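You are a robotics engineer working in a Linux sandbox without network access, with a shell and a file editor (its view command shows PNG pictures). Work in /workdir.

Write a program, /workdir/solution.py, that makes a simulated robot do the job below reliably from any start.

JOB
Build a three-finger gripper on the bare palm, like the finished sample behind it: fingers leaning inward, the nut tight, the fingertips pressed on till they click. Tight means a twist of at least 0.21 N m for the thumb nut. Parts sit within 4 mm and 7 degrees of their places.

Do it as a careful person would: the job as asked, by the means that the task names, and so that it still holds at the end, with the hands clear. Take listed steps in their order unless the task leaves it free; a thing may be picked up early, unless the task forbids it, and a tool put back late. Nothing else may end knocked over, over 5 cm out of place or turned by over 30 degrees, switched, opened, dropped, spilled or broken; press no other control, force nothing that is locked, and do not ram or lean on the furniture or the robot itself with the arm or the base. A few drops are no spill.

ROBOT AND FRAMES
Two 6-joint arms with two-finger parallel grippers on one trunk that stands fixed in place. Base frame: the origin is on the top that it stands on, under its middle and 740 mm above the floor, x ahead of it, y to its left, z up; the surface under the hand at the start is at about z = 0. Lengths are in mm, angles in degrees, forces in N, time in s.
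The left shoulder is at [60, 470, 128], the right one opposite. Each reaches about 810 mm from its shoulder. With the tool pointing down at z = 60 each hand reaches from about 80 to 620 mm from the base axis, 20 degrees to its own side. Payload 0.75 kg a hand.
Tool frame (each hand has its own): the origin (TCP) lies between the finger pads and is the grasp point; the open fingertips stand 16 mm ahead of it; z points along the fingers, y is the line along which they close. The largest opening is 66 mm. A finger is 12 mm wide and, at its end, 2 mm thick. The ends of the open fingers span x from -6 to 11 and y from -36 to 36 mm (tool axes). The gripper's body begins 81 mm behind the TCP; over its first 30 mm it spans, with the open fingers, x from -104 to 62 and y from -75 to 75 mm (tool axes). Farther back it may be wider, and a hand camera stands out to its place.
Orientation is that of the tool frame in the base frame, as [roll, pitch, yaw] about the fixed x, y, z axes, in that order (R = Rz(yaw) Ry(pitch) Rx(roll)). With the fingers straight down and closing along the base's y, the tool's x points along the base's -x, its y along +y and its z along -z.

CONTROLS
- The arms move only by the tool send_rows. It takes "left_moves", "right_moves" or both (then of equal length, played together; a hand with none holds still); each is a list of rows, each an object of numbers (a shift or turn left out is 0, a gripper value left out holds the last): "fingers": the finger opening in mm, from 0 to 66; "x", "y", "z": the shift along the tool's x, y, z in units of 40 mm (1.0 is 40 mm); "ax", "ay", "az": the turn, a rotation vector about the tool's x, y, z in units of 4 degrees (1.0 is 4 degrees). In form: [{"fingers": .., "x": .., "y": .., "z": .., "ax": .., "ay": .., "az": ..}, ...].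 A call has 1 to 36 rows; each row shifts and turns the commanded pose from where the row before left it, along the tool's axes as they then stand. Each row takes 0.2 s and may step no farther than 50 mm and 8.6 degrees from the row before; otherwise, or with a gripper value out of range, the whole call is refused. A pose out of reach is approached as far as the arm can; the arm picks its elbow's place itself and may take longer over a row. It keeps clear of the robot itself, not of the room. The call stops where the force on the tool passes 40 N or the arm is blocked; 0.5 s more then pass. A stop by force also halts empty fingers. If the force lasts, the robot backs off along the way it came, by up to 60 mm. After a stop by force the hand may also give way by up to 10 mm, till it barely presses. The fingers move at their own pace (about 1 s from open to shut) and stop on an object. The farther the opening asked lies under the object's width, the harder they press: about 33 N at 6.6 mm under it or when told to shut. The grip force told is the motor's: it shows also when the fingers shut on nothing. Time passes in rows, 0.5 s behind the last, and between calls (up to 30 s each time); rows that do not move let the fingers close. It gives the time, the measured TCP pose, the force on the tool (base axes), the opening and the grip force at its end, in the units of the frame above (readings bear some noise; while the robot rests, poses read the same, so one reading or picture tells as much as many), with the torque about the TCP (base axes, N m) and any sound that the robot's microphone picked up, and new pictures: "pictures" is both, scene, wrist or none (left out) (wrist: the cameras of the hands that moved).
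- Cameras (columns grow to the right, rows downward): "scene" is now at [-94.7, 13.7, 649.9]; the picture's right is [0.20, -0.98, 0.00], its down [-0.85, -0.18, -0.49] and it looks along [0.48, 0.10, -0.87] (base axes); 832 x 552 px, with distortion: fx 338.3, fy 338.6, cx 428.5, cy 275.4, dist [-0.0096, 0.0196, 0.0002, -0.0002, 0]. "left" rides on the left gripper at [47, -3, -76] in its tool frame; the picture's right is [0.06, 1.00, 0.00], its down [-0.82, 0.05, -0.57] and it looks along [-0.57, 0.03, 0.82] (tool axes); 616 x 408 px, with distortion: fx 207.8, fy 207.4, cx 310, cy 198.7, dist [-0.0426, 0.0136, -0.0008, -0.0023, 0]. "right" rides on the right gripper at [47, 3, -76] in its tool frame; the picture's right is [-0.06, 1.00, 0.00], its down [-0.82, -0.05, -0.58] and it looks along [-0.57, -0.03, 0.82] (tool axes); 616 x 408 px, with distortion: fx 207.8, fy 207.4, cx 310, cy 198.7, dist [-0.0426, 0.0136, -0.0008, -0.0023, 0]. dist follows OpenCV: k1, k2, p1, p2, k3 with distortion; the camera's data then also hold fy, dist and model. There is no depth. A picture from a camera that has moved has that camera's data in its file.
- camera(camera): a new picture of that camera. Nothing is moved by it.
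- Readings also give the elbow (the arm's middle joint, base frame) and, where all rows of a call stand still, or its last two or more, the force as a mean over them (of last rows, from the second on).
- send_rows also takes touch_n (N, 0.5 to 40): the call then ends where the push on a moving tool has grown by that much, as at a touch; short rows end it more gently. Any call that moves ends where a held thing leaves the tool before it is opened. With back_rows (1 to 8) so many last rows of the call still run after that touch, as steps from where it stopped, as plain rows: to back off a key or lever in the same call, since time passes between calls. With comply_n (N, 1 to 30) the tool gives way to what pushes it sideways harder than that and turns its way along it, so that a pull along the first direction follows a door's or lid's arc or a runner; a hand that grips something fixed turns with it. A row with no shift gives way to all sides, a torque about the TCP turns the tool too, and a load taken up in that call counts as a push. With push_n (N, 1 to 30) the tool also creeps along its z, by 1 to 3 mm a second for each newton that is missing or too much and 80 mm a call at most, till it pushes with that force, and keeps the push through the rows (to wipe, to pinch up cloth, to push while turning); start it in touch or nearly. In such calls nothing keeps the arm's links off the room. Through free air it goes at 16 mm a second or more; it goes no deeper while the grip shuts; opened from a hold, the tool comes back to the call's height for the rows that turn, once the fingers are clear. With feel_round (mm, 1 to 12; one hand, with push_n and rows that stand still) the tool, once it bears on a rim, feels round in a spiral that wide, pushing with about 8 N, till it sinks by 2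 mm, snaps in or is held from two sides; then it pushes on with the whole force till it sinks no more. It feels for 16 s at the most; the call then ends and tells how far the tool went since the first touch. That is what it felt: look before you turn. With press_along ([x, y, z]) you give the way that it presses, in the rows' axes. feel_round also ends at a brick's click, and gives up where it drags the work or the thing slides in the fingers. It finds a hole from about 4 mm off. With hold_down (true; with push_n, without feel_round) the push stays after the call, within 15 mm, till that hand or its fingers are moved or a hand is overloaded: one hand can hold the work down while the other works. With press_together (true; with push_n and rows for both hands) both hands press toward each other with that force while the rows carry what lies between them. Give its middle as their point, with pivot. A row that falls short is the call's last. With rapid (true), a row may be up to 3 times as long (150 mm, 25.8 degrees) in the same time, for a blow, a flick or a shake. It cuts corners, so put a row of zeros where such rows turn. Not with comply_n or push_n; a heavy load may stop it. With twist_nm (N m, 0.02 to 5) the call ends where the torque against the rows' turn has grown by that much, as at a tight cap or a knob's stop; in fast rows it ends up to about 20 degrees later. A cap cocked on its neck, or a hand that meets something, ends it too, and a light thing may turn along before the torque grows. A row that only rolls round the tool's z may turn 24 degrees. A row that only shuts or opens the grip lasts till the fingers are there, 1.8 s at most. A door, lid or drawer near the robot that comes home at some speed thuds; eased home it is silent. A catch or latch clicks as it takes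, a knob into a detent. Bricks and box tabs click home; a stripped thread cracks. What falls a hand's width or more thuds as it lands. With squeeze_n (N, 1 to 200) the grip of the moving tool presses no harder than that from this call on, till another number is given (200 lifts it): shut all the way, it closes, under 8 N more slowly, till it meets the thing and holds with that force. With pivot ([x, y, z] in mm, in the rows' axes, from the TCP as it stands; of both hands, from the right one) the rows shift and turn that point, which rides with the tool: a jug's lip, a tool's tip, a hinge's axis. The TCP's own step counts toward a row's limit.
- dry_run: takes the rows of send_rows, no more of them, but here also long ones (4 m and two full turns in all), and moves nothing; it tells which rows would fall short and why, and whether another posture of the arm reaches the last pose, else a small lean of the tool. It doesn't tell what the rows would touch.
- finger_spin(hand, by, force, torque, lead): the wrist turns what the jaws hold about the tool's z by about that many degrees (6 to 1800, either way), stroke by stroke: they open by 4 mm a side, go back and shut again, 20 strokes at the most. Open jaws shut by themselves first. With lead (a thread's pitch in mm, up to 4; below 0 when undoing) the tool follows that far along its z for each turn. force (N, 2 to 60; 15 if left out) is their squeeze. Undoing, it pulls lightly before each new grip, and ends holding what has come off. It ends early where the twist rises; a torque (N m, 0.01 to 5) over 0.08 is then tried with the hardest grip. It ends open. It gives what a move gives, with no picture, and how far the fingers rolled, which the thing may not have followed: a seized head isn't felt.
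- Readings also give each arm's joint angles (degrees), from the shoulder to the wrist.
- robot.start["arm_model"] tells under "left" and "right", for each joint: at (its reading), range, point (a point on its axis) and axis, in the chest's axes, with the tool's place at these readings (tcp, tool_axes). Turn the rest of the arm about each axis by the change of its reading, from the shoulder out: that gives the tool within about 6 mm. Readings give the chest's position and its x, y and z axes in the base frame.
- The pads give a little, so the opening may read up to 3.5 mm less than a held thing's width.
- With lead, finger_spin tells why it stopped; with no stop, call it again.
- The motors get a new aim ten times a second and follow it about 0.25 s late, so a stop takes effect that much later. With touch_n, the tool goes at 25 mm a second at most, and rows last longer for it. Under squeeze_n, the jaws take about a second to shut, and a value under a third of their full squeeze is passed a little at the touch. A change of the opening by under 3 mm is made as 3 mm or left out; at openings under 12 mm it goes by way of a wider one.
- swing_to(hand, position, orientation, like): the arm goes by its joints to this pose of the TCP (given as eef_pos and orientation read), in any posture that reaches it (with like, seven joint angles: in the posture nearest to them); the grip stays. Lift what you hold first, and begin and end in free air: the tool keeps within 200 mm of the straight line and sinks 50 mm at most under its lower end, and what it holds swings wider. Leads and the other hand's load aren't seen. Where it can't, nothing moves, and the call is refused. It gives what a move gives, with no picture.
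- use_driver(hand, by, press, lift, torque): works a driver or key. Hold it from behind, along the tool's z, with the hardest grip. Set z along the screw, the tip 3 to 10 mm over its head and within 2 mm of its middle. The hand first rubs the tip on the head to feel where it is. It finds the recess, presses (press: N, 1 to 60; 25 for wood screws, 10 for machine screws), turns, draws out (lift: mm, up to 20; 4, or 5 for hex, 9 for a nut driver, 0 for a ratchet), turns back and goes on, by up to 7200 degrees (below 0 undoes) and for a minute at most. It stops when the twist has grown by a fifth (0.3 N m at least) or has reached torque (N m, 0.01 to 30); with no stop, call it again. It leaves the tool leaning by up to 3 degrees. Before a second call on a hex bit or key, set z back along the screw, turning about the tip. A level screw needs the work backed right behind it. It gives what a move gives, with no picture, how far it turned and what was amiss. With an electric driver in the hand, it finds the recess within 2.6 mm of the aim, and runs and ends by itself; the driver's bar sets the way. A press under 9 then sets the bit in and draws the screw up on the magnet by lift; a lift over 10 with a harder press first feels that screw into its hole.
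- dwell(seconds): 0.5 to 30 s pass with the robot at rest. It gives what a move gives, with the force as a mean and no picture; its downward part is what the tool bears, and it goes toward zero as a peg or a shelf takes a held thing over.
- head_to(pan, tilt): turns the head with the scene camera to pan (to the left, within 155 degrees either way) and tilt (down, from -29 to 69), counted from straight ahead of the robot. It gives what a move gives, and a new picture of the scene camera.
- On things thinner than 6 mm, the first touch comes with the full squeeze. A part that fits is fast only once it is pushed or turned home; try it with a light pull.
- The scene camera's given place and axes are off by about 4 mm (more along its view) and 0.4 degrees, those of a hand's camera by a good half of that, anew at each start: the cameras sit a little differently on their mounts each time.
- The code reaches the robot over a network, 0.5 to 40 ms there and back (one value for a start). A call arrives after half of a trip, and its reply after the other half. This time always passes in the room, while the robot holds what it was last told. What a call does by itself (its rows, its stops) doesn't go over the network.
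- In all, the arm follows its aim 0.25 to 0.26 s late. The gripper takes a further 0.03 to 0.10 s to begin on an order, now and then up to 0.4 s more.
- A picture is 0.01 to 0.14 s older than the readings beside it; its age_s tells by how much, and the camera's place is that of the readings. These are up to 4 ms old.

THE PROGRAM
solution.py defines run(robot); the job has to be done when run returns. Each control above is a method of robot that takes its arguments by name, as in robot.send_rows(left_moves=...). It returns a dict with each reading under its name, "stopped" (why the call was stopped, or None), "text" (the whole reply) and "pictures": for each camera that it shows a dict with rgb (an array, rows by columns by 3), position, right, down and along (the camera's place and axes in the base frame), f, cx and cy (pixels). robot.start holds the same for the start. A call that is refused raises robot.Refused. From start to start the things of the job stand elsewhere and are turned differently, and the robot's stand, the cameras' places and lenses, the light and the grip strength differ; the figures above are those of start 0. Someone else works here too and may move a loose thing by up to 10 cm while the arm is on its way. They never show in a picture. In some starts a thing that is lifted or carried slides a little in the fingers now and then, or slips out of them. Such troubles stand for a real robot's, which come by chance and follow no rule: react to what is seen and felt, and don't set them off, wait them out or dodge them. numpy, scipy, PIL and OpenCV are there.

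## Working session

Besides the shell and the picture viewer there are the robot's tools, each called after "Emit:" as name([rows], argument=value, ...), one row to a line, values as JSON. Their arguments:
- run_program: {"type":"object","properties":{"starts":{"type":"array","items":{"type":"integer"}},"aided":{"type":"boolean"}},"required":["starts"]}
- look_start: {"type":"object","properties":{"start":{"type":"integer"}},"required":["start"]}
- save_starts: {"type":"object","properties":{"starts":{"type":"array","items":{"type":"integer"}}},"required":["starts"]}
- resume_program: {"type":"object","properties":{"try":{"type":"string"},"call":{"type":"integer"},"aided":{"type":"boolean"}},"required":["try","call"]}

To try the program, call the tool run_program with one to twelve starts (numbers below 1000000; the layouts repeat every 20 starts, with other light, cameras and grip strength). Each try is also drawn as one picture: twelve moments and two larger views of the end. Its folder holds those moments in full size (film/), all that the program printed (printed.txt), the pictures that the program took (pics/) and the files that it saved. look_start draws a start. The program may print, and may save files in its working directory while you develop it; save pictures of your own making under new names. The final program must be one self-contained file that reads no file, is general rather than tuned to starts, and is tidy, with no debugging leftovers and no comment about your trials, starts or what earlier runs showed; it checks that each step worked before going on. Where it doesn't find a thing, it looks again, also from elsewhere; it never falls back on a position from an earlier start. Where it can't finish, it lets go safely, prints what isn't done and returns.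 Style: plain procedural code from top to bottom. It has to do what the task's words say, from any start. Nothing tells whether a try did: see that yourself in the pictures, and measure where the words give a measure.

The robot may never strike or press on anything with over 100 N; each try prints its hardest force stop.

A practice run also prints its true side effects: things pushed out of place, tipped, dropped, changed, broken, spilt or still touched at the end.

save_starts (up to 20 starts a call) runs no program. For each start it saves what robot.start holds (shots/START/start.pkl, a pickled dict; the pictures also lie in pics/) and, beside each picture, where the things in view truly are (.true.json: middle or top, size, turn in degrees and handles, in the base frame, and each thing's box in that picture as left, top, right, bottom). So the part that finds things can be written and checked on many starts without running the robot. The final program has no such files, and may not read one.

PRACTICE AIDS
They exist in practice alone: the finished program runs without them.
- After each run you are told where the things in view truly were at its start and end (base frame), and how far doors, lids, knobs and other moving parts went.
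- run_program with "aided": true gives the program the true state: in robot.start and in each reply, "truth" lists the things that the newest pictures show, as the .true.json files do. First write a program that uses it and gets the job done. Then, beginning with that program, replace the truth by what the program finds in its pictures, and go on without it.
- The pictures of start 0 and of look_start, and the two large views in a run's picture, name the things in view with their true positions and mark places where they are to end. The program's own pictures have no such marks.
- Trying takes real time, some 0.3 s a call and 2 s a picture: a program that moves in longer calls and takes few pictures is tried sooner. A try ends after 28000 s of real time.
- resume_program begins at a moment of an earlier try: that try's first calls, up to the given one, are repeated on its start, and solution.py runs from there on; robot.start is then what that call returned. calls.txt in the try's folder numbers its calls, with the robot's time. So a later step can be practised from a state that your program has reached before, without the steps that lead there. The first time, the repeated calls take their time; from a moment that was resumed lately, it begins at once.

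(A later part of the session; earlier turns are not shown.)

```bash
cd /workdir; cat src/a_base.py src/b_shapes.py src/c_arm.py
```

```text
"""Builds the three-finger gripper on the bare palm: knuckles, clamp plate, nut, fingers, tips.

Lengths are in mm, angles in degrees, forces in N. A pose is a 4 x 4 matrix, in the base frame
unless its name says otherwise. A part's frame has its origin at the middle of its foot, z up and,
once it is mounted, x pointing away from the palm's stud.
"""
import contextlib
import itertools
from types import SimpleNamespace as Record

import cv2
import numpy as np
from numpy.linalg import inv, norm
from scipy.optimize import least_squares, lsq_linear
from scipy.spatial import ConvexHull
from scipy.spatial.transform import Rotation


class Trouble(Exception):
    """A step did not work; the message says what was seen or felt."""


# ---------------------------------------------------------------- poses

UP = np.array([0.0, 0.0, 1.0])


def shift(x=0.0, y=0.0, z=0.0):
    pose = np.eye(4)
    pose[:3, 3] = x, y, z
    return pose


def turn(axis, degrees):
    i, j = {"x": (1, 2), "y": (2, 0), "z": (0, 1)}[axis]
    pose = np.eye(4)
    pose[i, i] = pose[j, j] = np.cos(np.radians(degrees))
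    pose[j, i] = np.sin(np.radians(degrees))
    pose[i, j] = -pose[j, i]
    return pose


def from_step(step):
    """The pose given by a shift and a rotation vector."""
    pose = shift(*step[:3])
    pose[:3, :3] = cv2.Rodrigues(np.radians(np.asarray(step[3:], float)))[0]
    return pose


def to_step(pose):
    return np.r_[pose[:3, 3], Rotation.from_matrix(pose[:3, :3]).as_rotvec(degrees=True)]


def place(pose, points):
    return np.asarray(points, float) @ pose[:3, :3].T + pose[:3, 3]


def angle_between(a, b):
    return np.degrees(np.arccos(np.clip(np.dot(a, b) / (norm(a) * norm(b)), -1, 1)))


def heading(vector):
    return np.degrees(np.arctan2(vector[1], vector[0]))


def levelled(pose):
    """The nearest pose that stands upright on the table."""
    return shift(*pose[:2, 3]) @ turn("z", heading(pose[:2, 0]))


# ---------------------------------------------------------------- shapes

def block(x0, x1, half_y, z0, z1):
    corners = ((x0, -half_y), (x1, -half_y), (x1, half_y), (x0, half_y))
    return np.array([[x, y, z] for z in (z0, z1) for x, y in corners], float)


def ring(radius, z, count=24, x=0.0):
    """Edge samples round a level circle. A sample is a point and the piece of edge that it stands for."""
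    a = np.linspace(0, 2 * np.pi, count, endpoint=False)
    spokes = radius * np.c_[np.cos(a), np.sin(a), 0 * a]
    return np.c_[spokes + [x, 0, z], np.cross([0, 0, a[1]], spokes)]


def lathe(*profile, x=0.0):
    """Corners of a convex round body with the profile (radius, z), ..."""
    return np.vstack([ring(radius, z, 20, x)[:, :3] for radius, z in profile])


def line(a, b, spacing=2.5):
    """Edge samples along a straight edge."""
    a, b = np.array(a, float), np.array(b, float)
    count = max(1, int(norm(b - a) / spacing))
    along = (np.arange(count)[:, None] + 1) / (count + 1)
    return np.c_[a + along * (b - a), np.tile((b - a) / count, (count, 1))]


def outline(corners, spacing=2.5):
    return np.vstack([line(a, b, spacing) for a, b in zip(corners, np.roll(corners, -1, axis=0))])


def prism_edges(corners, spacing=2.5):
    low, high = np.split(corners, 2)
    return np.vstack([outline(low, spacing), outline(high, spacing)] + [line(a, b, spacing) for a, b in zip(low, high)])


def place_edges(pose, edges):
    return np.c_[place(pose, edges[:, :3]), edges[:, 3:] @ pose[:3, :3].T]


def planes_of(corners):
    return np.unique(np.round(ConvexHull(corners).equations, 5), axis=0)


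def make_shape(solids, edges=(), rounds=(), marks=(), spacing=5.0, colour=None, sides=(), period=360):
    """A body made of convex solids.

    Rounds are upright cylinders (radius, z0, z1, x) whose flanks show as edges. Marks are a face's normal and
    the edges in that face. Sides are the directions that can point down when the body has fallen over.
    Turned by the period about its z, it looks the same.
    """
    planes = [planes_of(solid) for solid in solids]
    skin = list(solids)
    for solid, faces in zip(solids, planes):
        axes = [np.linspace(a, b, int((b - a) / spacing) + 2) for a, b in zip(solid.min(0), solid.max(0))]
        grid = np.stack(np.meshgrid(*axes), -1).reshape(-1, 3)
        depth = (grid @ faces[:, :3].T + faces[:, 3]).max(1)
        skin.append(grid[(depth < 0.01) & (depth > -0.8 * spacing)])
    corners = np.vstack(solids)
    middle = (corners.min(0) + corners.max(0)) / 2
    rests = []
    for down in ((0, 0, -1), *sides):
        rest = turn("y", angle_between(down, -UP)) @ turn("z", -heading(down))
        rests.append(shift(*-place(rest, middle)[:2], -place(rest, corners)[:, 2].min()) @ rest)
    return Record(solids=solids, planes=planes, edges=np.vstack([np.zeros((0, 6)), *edges]), rounds=rounds, marks=marks,
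                  skin=np.vstack(skin), corners=corners, middle=middle, colour=colour, rests=rests, period=period,
                  radius=norm(corners - middle, axis=1).max())


PALM_TOP = 58.0
STUD_TOP = 96.0
PEG_X = -12.0
BLADE = shift(-5.4, 0, 54) @ turn("y", -10.4)
# Turned end for end or round its length, a part may look nearly the same.
LOOK_ALIKES = {"finger": [BLADE @ turn("y", end) @ turn("z", side) @ inv(BLADE) for end in (0, 180) for side in (0, 90, 180, 270)],
               "tip": [np.eye(4), shift(z=27) @ turn("x", 180)],
               "nut": [np.eye(4), shift(z=20) @ turn("x", 180)]}


def palm_shape():
    half = [(19.2, 8.05), (35.3, 8.05), (35.3, 13.1), (61.7, 13.1)]
    pocket = [[x, -y, PALM_TOP] for x, y in half] + [[x, y, PALM_TOP] for x, y in half[::-1]]
    edges = [ring(69, PALM_TOP, 110), ring(69, PALM_TOP - 11.5, 40)]
    edges += [outline(place(turn("z", a), pocket), 3.2) for a in (0, 120, 240)]
    solids = [lathe((69, 38), (69, PALM_TOP)), lathe((52, 0), (52, 38)), lathe((4, PALM_TOP), (4, STUD_TOP))]
    return make_shape(solids, edges, [(4, PALM_TOP, STUD_TOP - 2, 0)], spacing=7, colour="grey", period=120)


def knuckle_shape():
    body, toe = block(-11.85, 11.85, 11.8, 0.2, 37.8), block(-27.9, -11, 6.8, 0.2, 11.3)
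    toe_edges = prism_edges(toe)
    edges = [prism_edges(body), toe_edges[toe_edges[:, 0] < -13], outline(block(-7.8, 7.8, 5.9, 0, 37.8)[4:], 2)]
    sides = [(0, 1, 0), (0, -1, 0), (1, 0, 0), (-26.5, 0, 16.1), (0, 0, 1)]
    return make_shape([body, toe], edges, colour="blue", sides=sides)


def finger_shape():
    def ends(z, inset=0.0):
        rise = max(0.0, z - 24.8) / 65.4
        return -12.2 - 6.7 * rise + inset, 12.2 - 17.3 * rise - inset

    def face(y, heights, inset=0.0):
        return [[ends(z, inset)[0], y, z] for z in heights] + [[ends(z, inset)[1], y, z] for z in heights[::-1]]

    half = 9.0
    tenon, foot = block(-6.7, 6.7, 4.5, 0, 19), block(*ends(18), half, 18, 24.8)
    blade = np.array(face(-half, (24.8, 90.2)) + face(half, (24.8, 90.2)))
    tenon_edges = prism_edges(tenon)
    edges = [tenon_edges[tenon_edges[:, 2] < 17], ring(4, 98, 12, PEG_X)]
    edges += [outline(np.array(face(y, (18, 24.8, 90.2))), 3) for y in (-half, half)]
    edges += [line([x, -half, z], [x, half, z]) for z in (18, 90.2) for x in ends(z)]
    windows = [((0, y, 0), np.vstack([outline(np.array(face(y, (z, z + 7.45), 2.8)), 4) for z in 25.4 + 10.55 * np.arange(5)]))
               for y in (-half, half)]
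    sides = [(0, 1, 0), (0, -1, 0), (65.4, 0, 17.3), (-72.2, 0, -6.7)]
    return make_shape([tenon, foot, blade, lathe((4, 90), (4, 98), x=PEG_X)], edges, [(4, 90.2, 97, PEG_X)], windows,
                      colour="orange", sides=sides)


SHAPES = {
    "palm": palm_shape(),
    "knuckle": knuckle_shape(),
    "finger": finger_shape(),
    "plate": make_shape([lathe((29, 0), (29, 5.4)), lathe((11.9, 5), (11.9, 22))],
                        [ring(29, 5.4, 60), ring(11.9, 22, 28), ring(11.9, 5.4, 28), ring(4.6, 22, 16), ring(29, 0, 30)],
                        [(11.9, 5.4, 22, 0)], colour="white", sides=[(0, 0, 1), (16.6, 0, 17.1)], period=0),
    "nut": make_shape([lathe((14.8, 5), (14.8, 15)), lathe((7.5, 0), (7.5, 6))],
                      [ring(14.8, 15, 40), ring(14.8, 5, 40), ring(4.9, 15, 16), ring(7.5, 0, 20)],
                      [(14.8, 5, 15, 0), (7.5, 0, 5, 0)], [(-UP, ring(7.5, 5, 20)), (-UP, ring(4.1, 0, 16))],
                      colour="brass", sides=[(0, 0, 1), (1, 0, 0)], period=0),
    "tip": make_shape([lathe((11, 0), (11, 23), (8, 27))], [ring(11, 0, 40), ring(10, 25, 30)], [(11, 0, 23, 0)],
                      [(-UP, ring(4.6, 0, 16))], colour="black", sides=[(1, 0, 0), (0, 0, 1)], period=0),
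    "holder": make_shape([block(-85, 85, 28, 0, 24)], [prism_edges(block(-85, 85, 28, 0, 24), 6)], spacing=8,
                         colour="laden", period=180),
    "stand": make_shape([block(-88, 88, 88, 0, 40)], [prism_edges(block(-88, 88, 88, 0, 40), 8)], spacing=12,
                        colour="wood", period=0),
    "sample": make_shape([lathe((54, 40), (54, 78)), lathe((71, 78), (71, 100), (52, 228))], spacing=10),
    "base": make_shape([lathe((118, 0), (118, 20)), lathe((72, 0), (72, 160)), block(-290, 0, 62, 0, 70)], spacing=20),
    "mast": make_shape([lathe((55, 0), (55, 48)), block(-42, 42, 38, 48, 108),
                        place(shift(z=90) @ turn("y", -24), block(-24, 24, 22, 0, 520))], spacing=12),
}

# One jaw, with y counted outward from its gripping face; its mirror image; and the rest of the hand.
JAW = np.array([[x, y, z] for z, xs, ys in ((16.5, (-1.6, 8.2), (0, 2.2)), (-14, (-12.5, 14.5), (1.5, 15)),
                                            (-44, (-25, 28), (4, 27)), (-81, (-24, 26), (6, 27)))
                for x in xs for y in ys], float)
JAW_EDGES = np.vstack([line((8.2, 0, 16), (-1.6, 0, 16), 1.5), line((-2.5, 0.25, 13.5), (-19, 4.8, -32), 2),
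                       line((8.5, 2.8, 14.5), (13.7, 13.8, -11.3), 2)])
JAWS = {side: make_shape([JAW * [1, side, 1]], [JAW_EDGES * [1, side, 1, 1, side, 1]], spacing=8) for side in (1, -1)}
HAND = make_shape([block(-30, 30, 78, -125, -81), block(-106, 0, 26, -135, -81), block(20, 64, 12, -95, -64),
                   block(-35, 35, 35, -225, -110)], spacing=15)


# ---------------------------------------------------------------- arms

# Width of the band in which a joint's friction holds it against its motor, shoulder to wrist.
STICKY = np.array([0.3, 2.0, 0.7, 0.1, 0.3, 0.4])
# A joint that trails its command by more than this is held back, and the rest of the lag is given up.
MOST_LAG = 5.0
DOWN = turn("y", 180)


def make_arm(robot, side):
    start = robot.start
    model = start["arm_model"][side]
    points = np.array(model["point"], float)
    shoulder, elbow, wrist = points[1], points[3], points[5]
    arm = Record(robot=robot, side=side, bias=np.zeros(6), slack=np.zeros(6), clicked=False,
                 held=None, grip=None, grasp=None, mishaps=0, failed=[],
                 shoulder=np.array(start["chest position"]) + shoulder @ np.array(start["chest axes"]),
                 lengths=(norm(elbow - shoulder), norm(wrist - elbow), norm(model["tcp"] - wrist)))
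    take_readings(arm, start)
    arm.aim = arm.read
    real = [0, 1, 3, 4, 5, 6]
    zero = (arm.q - np.array(model["at"])[real]) * [0, 1, 1, 0, 1, 0]
    arm.low, arm.high = np.array(model["range"], float)[real].T + zero
    arm.low[[2, 4]] = 12, 12
    arm.mount = arm.nominal_mount = inv(arm.read) @ camera_pose(start["pictures"][side])
    return arm


def links(arm, q):
    """Elbow, wrist and tool pose at the joint angles q."""
    elbow = shift(*arm.shoulder) @ turn("z", q[0]) @ turn("y", q[1]) @ shift(z=arm.lengths[0])
    wrist = elbow @ turn("y", q[2]) @ shift(z=arm.lengths[1])
    tool = wrist @ turn("z", q[3]) @ turn("y", q[4]) @ turn("z", q[5]) @ shift(z=arm.lengths[2])
    return elbow[:3, 3], wrist[:3, 3], tool


def joints(arm, tool):
    """Joint angles, elbow up, for a tool pose; the elbow is straight where that is too far off."""
    upper, fore, hand = arm.lengths
    reach = tool[:3, 3] - hand * tool[:3, 2] - arm.shoulder
    bend = np.arccos(np.clip((reach @ reach - upper ** 2 - fore ** 2) / (2 * upper * fore), -1, 1))
    lean = np.arctan2(norm(reach[:2]), reach[2]) - np.arctan2(fore * np.sin(bend), upper + fore * np.cos(bend))
    rest = (turn("z", heading(reach)) @ turn("y", np.degrees(lean + bend))).T @ tool
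    pitch = np.arccos(np.clip(rest[2, 2], -1, 1))
    return np.r_[heading(reach), np.degrees([lean, bend]), heading(rest[:2, 2]), np.degrees(pitch),
                 heading((-rest[2, 0], rest[2, 1]))]


def room_in_joints(arm, tool):
    """How far the nearest joint is from its end at that tool pose."""
    q = joints(arm, tool)
    return min((q - arm.low).min(), (arm.high - q).min())


def tool_pose(arm):
    """Where the tool truly is: the readings, corrected by the joints' calibration."""
    return links(arm, arm.q + arm.bias)[2]


def take_readings(arm, reply):
    arm.read = shift(*reply[arm.side + "_eef_pos"])
    arm.read[:3, :3] = Rotation.from_euler("xyz", reply[arm.side + "_orientation"], degrees=True).as_matrix()
    arm.q = joints(arm, arm.read)
    arm.opening = reply[arm.side + "_opening"]
    arm.force = np.array(reply[arm.side + "_contact_force"])
    arm.twist = -np.array(reply[arm.side + "_moment"]) @ arm.read[:3, 2]
    arm.clicked = arm.clicked or any(sound in str(reply.get("heard")) for sound in ("snap", "click"))


def play(arm, rows, **options):
    reply = arm.robot.send_rows(**{arm.side + "_moves": rows}, **options)
    take_readings(arm, reply)
    if reply["stopped"]:
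        arm.aim, arm.slack = arm.read, np.zeros(6)
        raise Trouble(f"the {arm.side} arm {reply['stopped']}")
    return reply


def row_to(arm, aim):
    """The row that takes the command to this pose."""
    step, arm.aim = to_step(inv(arm.aim) @ aim) / [40, 40, 40, 4, 4, 4], aim
    return {name: value for name, value in zip(("x", "y", "z", "ax", "ay", "az"), step.tolist()) if abs(value) > 1e-9}


def send(arm, aims):
    """Commands the tool through these poses, one a row."""
    for first in range(0, len(aims), 36):
        before, aimed = arm.q, joints(arm, arm.aim)
        play(arm, [row_to(arm, aim) for aim in aims[first:first + 36]])
        arm.slack = np.clip(arm.slack + joints(arm, arm.aim) - aimed - (arm.q - before), -STICKY / 2, STICKY / 2)


def move_joints(arm, goals, pace=30.0):
    """Moves through these true joint angles, taking up the friction where a joint turns back."""
    aimed, slack, aims = joints(arm, arm.aim), arm.slack, []
    q = aimed + arm.bias - np.clip(aimed - arm.q, -MOST_LAG, MOST_LAG)
    for goal in goals:
        change = goal - q
        wanted = slack + (np.sign(change) * STICKY / 2 - slack) * np.clip(abs(change) / (0.05 + 0.06 * STICKY), 0, 1) ** 2
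        aimed = aimed + wanted - slack
        path = [links(arm, aimed + change * t)[2] for t in np.linspace(0, 1, 9)]
        steps = abs(np.array([to_step(inv(a) @ b) for a, b in zip(path, path[1:])]))
        count = int(8 * max(norm(steps[:, :3], axis=1).max() / pace, norm(steps[:, 3:], axis=1).max() / 5.5)) + 1
        aims += [links(arm, aimed + change * (i + 1) / count)[2] for i in range(count)]
        aimed, q, slack = aimed + change, goal, wanted
    send(arm, aims)


def move_straight(arm, goal, pace=15.0):
    now = tool_pose(arm)
    step = to_step(inv(now) @ goal)
    count = int(norm(step[:3]) / 25) + 1
    move_joints(arm, [joints(arm, now @ from_step(step * (i + 1) / count)) for i in range(count)], pace)


def joint_rates(arm, point):
    """How a point of the tool (given in its frame) shifts and the tool turns, per degree of each joint."""
    now, rates = tool_pose(arm), []
    for step in 0.01 * np.eye(6):
        then = links(arm, arm.q + arm.bias + step)[2]
        rates.append(np.r_[place(then, point) - place(now, point), to_step(then @ inv(now))[3:]] * 100)
    return np.array(rates).T


def miss_of(arm, goal, point):
    now = tool_pose(arm)
    return np.r_[place(goal, point) - place(now, point), to_step(goal @ inv(now))[3:]]


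def nudge(arm, goal, point):
    """A small move toward the goal, as exact as can be for the point's level place.

    A joint that turns back stops at an uncertain angle, so it does that only where the others can't make up for it.
    """
    weights = np.array([4, 4, 1.2, 2, 2, 2.5])
    rates, miss = joint_rates(arm, point) * weights[:, None], miss_of(arm, goal, point) * weights
    best = None
    for back in itertools.product((False, True), repeat=3):
        free = np.r_[back, True, True, True]
        low, high = np.where(free | (arm.slack < 0), -np.inf, 0), np.where(free | (arm.slack >= 0), np.inf, 0)
        solution = lsq_linear(rates, miss, (low, high), "bvls")
        cost = 2 * solution.cost + np.dot(back, (3, 14, 10))
        if best is None or cost < best.cost:
            best = Record(cost=cost, change=solution.x)
    move_joints(arm, [arm.q + arm.bias + best.change], 8)


def settle(arm, goal, point=(0, 0, 0), across=1.0, along=2.0, tries=5):
    """Brings the tool to the goal, its point to within the given level and upright distances."""
    if norm(miss_of(arm, goal, point)) > 14:
        move_straight(arm, goal)
    for _ in range(tries):
        miss = miss_of(arm, goal, point)
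        if norm(miss[:2]) < across and abs(miss[2]) < along and norm(miss[3:]) < 1.5 + across / 2:
            break
        nudge(arm, goal, point)


def set_jaws(arm, opening):
    play(arm, [{"fingers": float(min(opening, 66))}])


def shift_command(arm, change):
    """Changes what the joints are told while their friction, or the work, keeps them where they are."""
    send(arm, [links(arm, joints(arm, arm.aim) + change)[2]])
    arm.slack = np.zeros(6)


def roll(arm, degrees):
    """Turns the wrist's last joint alone, and rests for a steady reading."""
    count = int(abs(degrees) / 23) + 1
    send(arm, [arm.aim @ turn("z", degrees * min(1, (number + 1) / count)) for number in range(count + 2)])


def camera_pose(picture):
    pose = shift(*picture["position"])
    pose[:3, :3] = Rotation.from_matrix(np.c_[picture["right"], picture["down"], picture["along"]]).as_matrix()
    return pose
```

```bash
cd /workdir; cat src/d_vision.py src/e_search.py
```

```text
# ---------------------------------------------------------------- pictures

MAT_COLOUR = np.array([72, 100, 77], np.float32)


def ramp(values, zero, one):
    return np.clip((values - zero) / (one - zero), 0, 1)


def make_view(picture, pose, hand=()):
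    """A picture, its camera's pose, the bodies of the hand in front of it, and maps of its colours and edges."""
    rgb = picture["rgb"].astype(np.float32)
    smooth = cv2.GaussianBlur(rgb, (0, 0), 0.8)
    few = smooth[::4, ::4].reshape(-1, 3)
    few = few[(few[:, 1] > 1.17 * few[:, 0]) & (few[:, 1] > 1.08 * few[:, 2]) & (few[:, 1] > 35)]
    mat = np.median(few, axis=0) if len(few) > 200 else MAT_COLOUR
    r, g, b = cv2.split(smooth * (MAT_COLOUR / mat))
    blue, warm = ramp((b - g) / (g + 15), 0.12, 0.3), ramp((r - b) / (r + 15), 0.25, 0.45)
    red = ramp((r - g) / (r + 5), 0.26, 0.4)
    green = ramp((2 * g - r - b) / (2 * g + 10), 0.09, 0.18) * (1 - blue) * (1 - warm)
    grey = 1 - np.minimum(1, green + blue + warm)
    colours = dict(green=green, blue=blue, orange=warm * red, brass=warm * (1 - red), grey=grey,
                   black=grey * ramp(g, 90, 70), white=grey * ramp(g, 75, 100), laden=grey * ramp(g, 130, 100) + warm * red,
                   wood=ramp((r - b) / (r + 15), 0.15, 0.25) * (1 - red))
    gx, gy = cv2.Sobel(smooth, -1, 1, 0, scale=1 / 8), cv2.Sobel(smooth, -1, 0, 1, scale=1 / 8)
    xx, yy, xy = (gx * gx).sum(2), (gy * gy).sum(2), (gx * gy).sum(2)
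    grain = float(np.sqrt(np.median((xx + yy)[::4, ::4])))
    floor = xx + yy + (2 + 1.5 * grain) ** 2
    ways = cv2.GaussianBlur(np.dstack([(xx - yy) / floor, 2 * xy / floor]), (0, 0), 0.8)
    return Record(rgb=rgb, pose=pose, back=inv(pose), hand=list(hand), colours=colours, ways=ways, grain=grain,
                  size=np.array(rgb.shape[1::-1]), focal=np.array([picture["f"], picture["fy"]]),
                  centre=np.array([picture["cx"], picture["cy"]]), dist=np.array(picture["dist"], float))


def project(view, points):
    local = place(view.back, points)
    x, y = (local[..., :2] / np.maximum(local[..., 2:], 5)).T
    k1, k2, p1, p2, _ = view.dist
    r = np.minimum(x * x + y * y, 3)
    gain = 1 + r * (k1 + r * k2) + np.clip(2 * (p1 * y + p2 * x), -0.02, 0.02)
    bent = [x * gain + p2 * r, y * gain + p1 * r]
    return np.array(bent).T * view.focal + view.centre


def at_height(view, pixel, z):
    """The point at height z that shows in that pixel."""
    lens = np.array([[view.focal[0], 0, view.centre[0]], [0, view.focal[1], view.centre[1]], [0, 0, 1]])
    ray = view.pose[:3, :3] @ np.append(cv2.undistortPoints(np.array([[pixel]], float), lens, view.dist), 1)
    return view.pose[:3, 3] + ray * (z - view.pose[2, 3]) / min(ray[2], -0.01)


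def silhouette(view, bodies, grow=0):
    """A mask of where these bodies, each a shape and its pose, would show."""
    mask = np.zeros(view.size[::-1], np.uint8)
    for shape, pose in bodies:
        for solid in shape.solids:
            corners = place(pose, solid)
            depth = place(view.back, corners)[:, 2] - 8
            if depth.max() > 0:
                if depth.min() < 0:
                    front, behind = corners[depth > 0], corners[depth <= 0]
                    share = depth[depth > 0, None] / (depth[depth > 0, None] - depth[depth <= 0])
                    cuts = front[:, None] + share[..., None] * (behind - front[:, None])
                    corners = np.vstack([front, *cuts])
                hull = cv2.convexHull(np.round(project(view, corners) * 16).astype(np.int32))
                cv2.fillConvexPoly(mask, hull, 255, cv2.LINE_AA, 4)
    mask = (mask > 215).astype(np.uint8)
    return cv2.dilate(mask, np.ones((2 * grow + 1,) * 2, np.uint8)) if grow else mask


def hidden(points, eye, shape, pose, swell):
    """Which points the shape, swollen by that much, hides from the eye."""
    points, eye = place(inv(pose), points), place(inv(pose), eye)
    covered = np.zeros(len(points), bool)
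    rays, to_middle = points - eye, shape.middle - eye
    near = norm(np.cross(rays, to_middle), axis=1) < (shape.radius + swell) * norm(rays, axis=1)
    for faces in shape.planes if near.any() else ():
        a, b = points[near] @ faces[:, :3].T + faces[:, 3] - swell, faces[:, :3] @ eye + faces[:, 3] - swell
        t = a / np.where(a == b, 1e-9, a - b)
        enters, leaves = np.where((a > 0) & (b <= 0), t, 0).max(1), np.where((a <= 0) & (b > 0), t, 1).min(1)
        covered[near] |= (enters < leaves) & ~((a > 0) & (b > 0)).any(1)
    return covered


def visible_edges(view, bodies, others):
    """The edge samples of these bodies that the camera can see."""
    eye, edges = view.pose[:3, 3], []
    for shape, pose in bodies:
        own_eye = place(inv(pose), eye)
        local = [shape.edges] + [mark for normal, mark in shape.marks if angle_between(own_eye - mark[0, :3], normal) < 76]
        for radius, z0, z1, x in shape.rounds:
            towards = own_eye[:2] - [x, 0]
            spread = np.degrees(np.arccos(min(1, radius / norm(towards))))
            for side in (-spread, spread):
                local.append(place_edges(shift(x) @ turn("z", heading(towards) + side),
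                                         line((radius, 0, z0), (radius, 0, z1), 1.5)))
        edges.append(place_edges(pose, np.vstack(local)))
    edges = np.vstack(edges)
    pixels = project(view, edges[:, :3])
    edges = edges[((pixels > 4) & (pixels < view.size - 5)).all(1) & (place(view.back, edges[:, :3])[:, 2] > 15)]
    for group, swell in ((bodies, -0.25), (others, 0.4), (view.hand, 0.7)):
        for shape, pose in group:
            edges = edges[~hidden(edges[:, :3], eye, shape, pose, swell)]
    return edges


def edge_pixels(view, edges):
    """Pixel, normal and weight of each edge sample."""
    pixels = project(view, edges[:, :3])
    along = (project(view, edges[:, :3] + 0.01 * edges[:, 3:]) - pixels) * 100
    length = norm(along, axis=1) + 1e-9
    return pixels, along[:, ::-1] * [-1, 1] / length[:, None], np.minimum(length / 3, 1)


def nearest_steps(view, pixels, normals, reach):
    """How far along each normal the likeliest step in colour lies, and how clear it is (0 to 1)."""
    offsets = np.arange(-reach - 1, reach + 1.01, 0.25)
    profile = 0
    for aside in (-1, 0, 1):
        spots = (pixels + aside * normals[:, ::-1] * [1, -1])[:, None] + offsets[:, None] * normals[:, None]
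        profile = profile + cv2.remap(view.rgb, spots.astype(np.float32), None, cv2.INTER_CUBIC, None, cv2.BORDER_REPLICATE)
    steps, offsets = norm(profile[:, 6:] - profile[:, :-6], axis=2) / 3, offsets[3:-3]
    peaks = np.pad((steps[:, 1:-1] > steps[:, :-2]) & (steps[:, 1:-1] >= steps[:, 2:]), ((0, 0), (1, 1)))
    merit = peaks * np.minimum(steps, 40) * np.exp(-(offsets / reach) ** 2)
    best = np.clip(merit.argmax(1), 1, len(offsets) - 2)
    before, top, after = (steps[np.arange(len(best)), best + i] for i in (-1, 0, 1))
    fine = np.clip(0.5 * (before - after) / (before - 2 * top + after - 1e-9), -1, 1)
    return offsets[best] + 0.25 * fine, ramp(top, 3 + 1.5 * view.grain, 8 + 3 * view.grain) * (merit.max(1) > 0)


def pixel_rates(view, points, frame):
    """How the points' pixels move with each of the six small steps in the frame."""
    pixels = project(view, points)
    slides = np.stack([(project(view, points + 0.01 * axis) - pixels) * 100 for axis in frame[:3, :3].T], -1)
    return np.dstack([slides, np.radians(np.cross(place(inv(frame), points)[:, None], slides))])


def moved(bodies, change):
    return [(shape, change @ pose) for shape, pose in bodies]


def fit_edges(view, bodies, others, frame, doubt, start=np.zeros(6), reaches=(3, 2, 1.5, 1.5)):
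    """Moves the bodies as one till their edges lie on the picture's.

    The doubt says how far they may be off, as six steps in the frame. Returns the change of pose, the share
    and the amount of visible edge that agrees, and how firmly the picture holds each step.
    """
    step, firmness, share, amount = np.array(start, float), np.zeros((6, 6)), 0.0, 0.0
    prior = np.diag(1 / np.square(doubt))
    for reach in reaches:
        change = frame @ from_step(step) @ inv(frame)
        edges = visible_edges(view, moved(bodies, change), others)
        if len(edges) < 8:
            return Record(change=change, share=0.0, amount=0.0, firmness=firmness)
        pixels, normals, weights = edge_pixels(view, edges)
        offsets, clear = nearest_steps(view, pixels, normals, reach)
        rates = np.einsum("ni,nij->nj", normals, pixel_rates(view, edges[:, :3], frame @ shift(*step[:3])))
        more = np.zeros(6)
        for width in (reach / 2, reach / 4, max(0.35, reach / 6)):
            trust = 2 * weights * clear / (1 + ((offsets - rates @ more) / width) ** 2)
            firmness = rates.T @ (rates * trust[:, None])
            more = np.linalg.solve(firmness + prior, rates.T @ (trust * offsets) - prior @ step)
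        step += more
        amount = weights @ (clear * (abs(offsets - rates @ more) < 0.7))
        share = amount / weights.sum()
    return Record(change=frame @ from_step(step) @ inv(frame), share=share, amount=amount, firmness=firmness)


def evidence(view, colour, others):
    """For each pixel: whether it has the colour (1 to -1, 0 where something else explains it), and its edge's way."""
    has = 2 * view.colours[colour] - 1
    alike = [(shape, pose) for shape, pose in others if shape.colour == colour or colour in ("grey", "black", "white")]
    has[silhouette(view, alike, 1) > 0] *= 0.0
    has[(silhouette(view, others) > 0) & (has < 0)] *= 0.5
    layers = np.dstack([has, view.ways])
    layers[silhouette(view, view.hand, 1) > 0] = 0
    return cv2.copyMakeBorder(layers, 64, 64, 64, 64, cv2.BORDER_CONSTANT)


def best_shift(view, layers, bodies, others, reach):
    """Slides the bodies' look over the picture. Returns the best shift and its scores for colour and edges."""
    mask = silhouette(view, bodies)
    x, y, width, height = cv2.boundingRect(cv2.dilate(mask, None))
    edges = visible_edges(view, bodies, others)
    if width < 4 or height < 4 or len(edges) < 8:
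        return Record(shift=np.zeros(2), score=-1.0, area=0.0, length=0.0, colour=0.0, edge=0.0)
    pixels, normals, weights = edge_pixels(view, edges)
    look = np.zeros((height, width, 3), np.float32)
    look[..., 0] = mask[y:y + height, x:x + width]
    area, length = look[..., 0].sum(), weights.sum()
    columns, rows = np.clip(np.round(pixels).astype(int) - [x, y], 0, [width - 1, height - 1]).T
    way = np.c_[normals[:, 0] ** 2 - normals[:, 1] ** 2, 2 * normals[:, 0] * normals[:, 1]]
    np.add.at(look[..., 1:], (rows, columns), way * weights[:, None] * area / length)
    patch = layers[y + 64 - reach:y + 64 + height + reach, x + 64 - reach:x + 64 + width + reach]
    _, _, _, (dx, dy) = cv2.minMaxLoc(cv2.matchTemplate(patch, look, cv2.TM_CCORR))
    sums = (patch[dy:dy + height, dx:dx + width] * look).sum((0, 1))
    return Record(shift=np.array([dx, dy]) - reach, area=area, length=length, colour=sums[0],
                  edge=sums[1:].sum() * length / area)


def best_fit(view, guesses, others, doubt, reach, axes=np.eye(4), keep=3):
    """Of several guesses, each a list of bodies, the one that best explains the picture once it is fitted.

    The doubt counts along the given axes, about the first body's middle; reach is in pixels.
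    An upright guess is favoured, the more so the smaller it shows.
    """
    shape = guesses[0][0][0]
    layers = evidence(view, shape.colour, others)
    matches = [best_shift(view, layers, bodies, others, reach) for bodies in guesses]
    area, length = max(m.area for m in matches) + 1, max(m.length for m in matches) + 1

    def merit(match, pose):
        upright = (pose[2, 2] > 0.9) * (0.25 if area < 800 else 0.12)
        return match.colour / area + (match.edge - 0.2 * match.length) / length + upright

    fits = []
    for match, bodies in sorted(zip(matches, guesses), key=lambda pair: -merit(pair[0], pair[1][0][1]))[:keep]:
        frame = axes.copy()
        frame[:3, 3] = place(bodies[0][1], shape.middle)
        seen = visible_edges(view, bodies, others)
        rates = pixel_rates(view, seen[:, :3].mean(0, keepdims=True) if len(seen) else frame[None, :3, 3], frame)[0]
        gain = rates.T * np.square(doubt)[:, None]
        fit = fit_edges(view, bodies, others, frame, doubt, gain @ np.linalg.solve(rates @ gain + np.eye(2), match.shift),
                        (5, 3, 2, 1.5, 1.5) if area > 5000 else (3, 2, 1.5, 1.5))
        fit.pose = fit.change @ bodies[0][1]
        match = best_shift(view, layers, moved(bodies, fit.change), others, 0)
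        fit.merit = merit(match, fit.pose) + (fit.amount - 0.4 * match.length) / length
        fits.append(fit)
    fit = max(fits, key=lambda fit: fit.merit)
    inside = silhouette(view, [(shape, fit.pose)]) > 0
    around = (silhouette(view, [(shape, fit.pose)], 4) > 0) & (silhouette(view, [(shape, fit.pose)], 1) == 0)
    has = layers[64:-64, 64:-64, 0]
    fit.cover = np.maximum(has[inside], 0).sum() / (abs(has[inside]).sum() + 0.1 * inside.sum() + 1)
    fit.spill = np.maximum(has[around], 0).sum() / (around.sum() + 1)
    return fit


# ---------------------------------------------------------------- finding things

ORDER = ("knuckle", "plate", "nut", "finger", "tip")
WANTED = {"stand": 1, "palm": 1, "plate": 1, "knuckle": 3, "nut": 1, "holder": 1, "finger": 3, "tip": 3}
# Half the thickness of each kind's blob, and the share of its outline that its colour fills from afar.
GIRTH = {"stand": 35, "palm": 62, "plate": 26, "knuckle": 13, "nut": 13, "holder": 24, "finger": 10, "tip": 9}
FILL = {"stand": 0.35, "palm": 0.8, "plate": 0.85, "knuckle": 0.72, "nut": 0.72, "holder": 0.75, "finger": 0.7, "tip": 0.5}
SLOTS = [shift(x, 0, 6) for x in (-55, 0, 55)]
# The things on which a fallen part can come to rest, and the heights of their tops.
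TOPS = {"holder": 24.0, "palm": PALM_TOP}


def make_thing(kind, pose, on=None):
    """A thing in the cell: on the table or on the thing that carries it, and fast once screwed or pressed home."""
    return Record(kind=kind, shape=SHAPES[kind], pose=pose, on=on, fast=False, examined=False)


def bodies_of(things):
    return [(thing.shape, thing.pose) for thing in things]


def without(things, some):
    return [thing for thing in things if not any(thing is other for other in some)]


def middle_of(thing):
    return place(thing.pose, thing.shape.middle)


def on_table(thing):
    return place(thing.pose, thing.shape.corners)[:, 2].min() < 4


def steady_rests(kind):
    """The ways in which a thing comes to rest by itself. A finger hardly stands on its tenon."""
    return SHAPES[kind].rests[kind == "finger":]


def poses_behind(view, pixel, kind, level=0.0):
    """The ways in which a thing of that kind could rest at that level so that its middle shows in the pixel."""
    shape, rests, poses = SHAPES[kind], steady_rests(kind), []
    if level:
        rests = rests + [turn("z", way) @ turn("y", 22) @ turn("z", -way) @ shape.rests[0] for way in range(0, 360, 60)]
    for rest in rests:
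        spot = at_height(view, pixel, level + place(rest, shape.middle)[2]) - place(rest, shape.middle)
        upright = abs(rest[2, 2]) > 0.99
        yaws = np.arange(0, shape.period or 1, 10 if shape.radius > 60 else 20) if upright else np.arange(0, 360, 20)
        poses += [shift(*spot) @ turn("z", yaw) @ rest for yaw in yaws]
    return poses


def span(view, pose, length):
    """How many pixels a length takes up at the place of that pose."""
    return length * view.focal[0] / max(40, place(view.back, pose[:3, 3])[2])


def seeds(view, kind, things, level=0.0):
    """Pixels in the middle of unexplained blobs on the mat that are about as thick as that kind, best first."""
    shape = SHAPES[kind]
    mat = cv2.morphologyEx((view.colours["green"] > 0.5).astype(np.uint8), cv2.MORPH_OPEN, np.ones((9, 9), np.uint8))
    if not mat.any():
        return []
    table = cv2.fillConvexPoly(np.zeros_like(mat), cv2.convexHull(cv2.findNonZero(mat)), 1)
    blobs = (view.colours[shape.colour] > 0.5) * table * (1 - silhouette(view, bodies_of(things) + view.hand, 1))
    blobs = cv2.morphologyEx(blobs, cv2.MORPH_CLOSE, np.ones((3, 3), np.uint8))
    depth = cv2.GaussianBlur(cv2.distanceTransform(blobs, cv2.DIST_L2, 5), (0, 0), 1)
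    _, labels, stats, _ = cv2.connectedComponentsWithStats(blobs)
    ranked = []
    for row, column in np.argwhere((depth > 1.2) & (depth == cv2.dilate(depth, np.ones((7, 7), np.uint8)))):
        pixel = np.array([column, row], float)
        spot = at_height(view, pixel, level + shape.middle[2])
        thickness = depth[row, column] / span(view, shift(*spot), GIRTH[kind])
        if 0.3 < thickness < 1.8 and norm(spot[:2]) < 800:
            expected = silhouette(view, [(shape, shift(*spot[:2], level))]).sum() + 1
            ranked.append((abs(np.log(thickness)) + abs(np.log(stats[labels[row, column], 4] / expected)), pixel))
    return [pixel for oddness, pixel in sorted(ranked, key=lambda pair: pair[0]) if oddness < 4]


def is_over(top, point, margin):
    return gap(bodies_of([top]), np.array([[*point[:2], TOPS[top.kind] - 1]])) < margin


def alike(kind, pose):
    """The poses in which the thing would look and lie the same."""
    return [pose @ turn("z", yaw) for yaw in range(0, 360, SHAPES[kind].period or 15)]


def at_rest(kind, pose):
    """The nearest pose in which the thing rests on the table."""
    shape = SHAPES[kind]
    pose, rest = max(itertools.product(alike(kind, pose), shape.rests), key=lambda pair: pair[0][2, :3] @ pair[1][2, :3])
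    return shift(*place(pose, shape.middle)[:2]) @ turn("z", heading((pose @ inv(rest))[:2, 0])) @ rest


def fit_alike(view, kind, pose, others, askew):
    """The best fit of this pose and of those that look like it."""
    shape = SHAPES[kind]
    poses = [pose @ change for change in LOOK_ALIKES.get(kind, [np.eye(4)])]
    guesses = [[(shape, pose if askew else at_rest(kind, pose))] for pose in poses]
    doubt = (6, 6, 5, 5, 5, 6) if askew else (6, 6, 0.3, 0.4, 0.4, 6)
    return best_fit(view, guesses, others, doubt, 2 + int(min(10, span(view, pose, 4))), keep=len(guesses))


def strangeness(view, body, things):
    """The share of the body's surroundings that is neither the mat nor a known thing."""
    around = silhouette(view, [body], 5) > silhouette(view, [body, *bodies_of(things), *view.hand], 1)
    return (1 - view.colours["green"][around]).sum() / (around.sum() + 20)


def fit_blob(view, pixel, kind, things, top=None):
    """The pose of a thing of that kind that best explains the blob at the pixel. On a top it may lie askew."""
    shape, poses = SHAPES[kind], poses_behind(view, pixel, kind, TOPS[top.kind] if top else 0)
    reach = min(50, 4 + int(span(view, poses[0], shape.radius / 2)))
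    doubt = (15, 15, 8, 8, 8, 12) if top else (15, 15, 0.5, 0.3, 0.3, 12)
    others = bodies_of(without(things, [top]))
    fit = best_fit(view, [[(shape, pose)] for pose in poses], others, doubt, reach, keep=8 if top else 5)
    if kind in LOOK_ALIKES:
        fit = fit_alike(view, kind, fit.pose, others, bool(top))
    middle = place(fit.pose, shape.middle)
    fit.belief = min(1, fit.cover / FILL[kind]) - fit.spill + fit.share - 0.15 * bool(top)
    fit.belief -= max(0, strangeness(view, (shape, fit.pose), things) - 0.3) if kind in ORDER else 0
    if gap(others, middle[None]) < 0 or top and not is_over(top, middle, shape.radius / 2):
        fit.belief = 0
    return fit


def times_refuted(refuted, pose, shape):
    return sum(norm(place(pose, shape.middle) - spot) < 15 for spot in refuted)


def search(view, kind, things, count, tops=(), refuted=()):
    """The fits of up to that many things of a kind, on the table or on the tops, besides the things already known.

    A fit is believed less for each time that a near look has found nothing at its spot.
    """
    found, tried = [], np.zeros(view.size[::-1], np.uint8)
    pixels = seeds(view, kind, things)[:4 * count + 6]
    for top in tops:
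        on_top = seeds(view, kind, without(things, [top]), TOPS[top.kind])
        pixels += [pixel for pixel in on_top if is_over(top, at_height(view, pixel, TOPS[top.kind]), 5)][:3]
    for pixel in pixels:
        if tried[int(pixel[1]), int(pixel[0])] or sum(fit.belief > 1.65 for fit in found) >= count:
            continue
        known = things + [make_thing(kind, fit.pose) for fit in found]
        behind = [top for top in tops if is_over(top, at_height(view, pixel, TOPS[top.kind] + 10), 35)]
        fits = [fit_blob(view, pixel, kind, known, top) for top in [None, *behind]]
        for fit in fits:
            fit.belief -= 0.1 * times_refuted(refuted, fit.pose, SHAPES[kind]) ** 2
        fit = max(fits, key=lambda fit: fit.belief + 0.4 * fit.amount / (1 + max(other.amount for other in fits)))
        if fit.cover > (0.35 if tops else 0.6) * FILL[kind] and fit.spill < 0.4 and fit.belief > 1.2:
            found.append(fit)
            tried |= silhouette(view, [(SHAPES[kind], fit.pose)], 1)
    return sorted(found, key=lambda fit: -fit.belief)[:count]


def fingers_in(view, holder, things):
    """The fingers that stand in the holder's slots. Each must show also where no other finger could."""
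    shape, others = SHAPES["finger"], bodies_of(things)
    rows = [[(shape, holder.pose @ slot @ turn("z", way)) for slot in SLOTS] for way in (0, 180)]
    fit = best_fit(view, rows, others, (2, 2, 1, 0.3, 0.3, 2), 3)
    row = moved(min(rows, key=lambda row: angle_between(row[0][1][:3, 0], fit.pose[:3, 0])), fit.change)
    found = []
    for number, body in enumerate(row):
        whole = silhouette(view, [body]) > silhouette(view, view.hand, 1)
        own = whole > silhouette(view, row[:number] + row[number + 1:], 1)
        parts = [part for part in (whole, own, own > silhouette(view, bodies_of([holder]))) if part.sum() > 20]
        if parts and min(view.colours["orange"][part].mean() for part in parts) > 0.4:
            found.append(make_thing("finger", body[1], holder))
    return found
```

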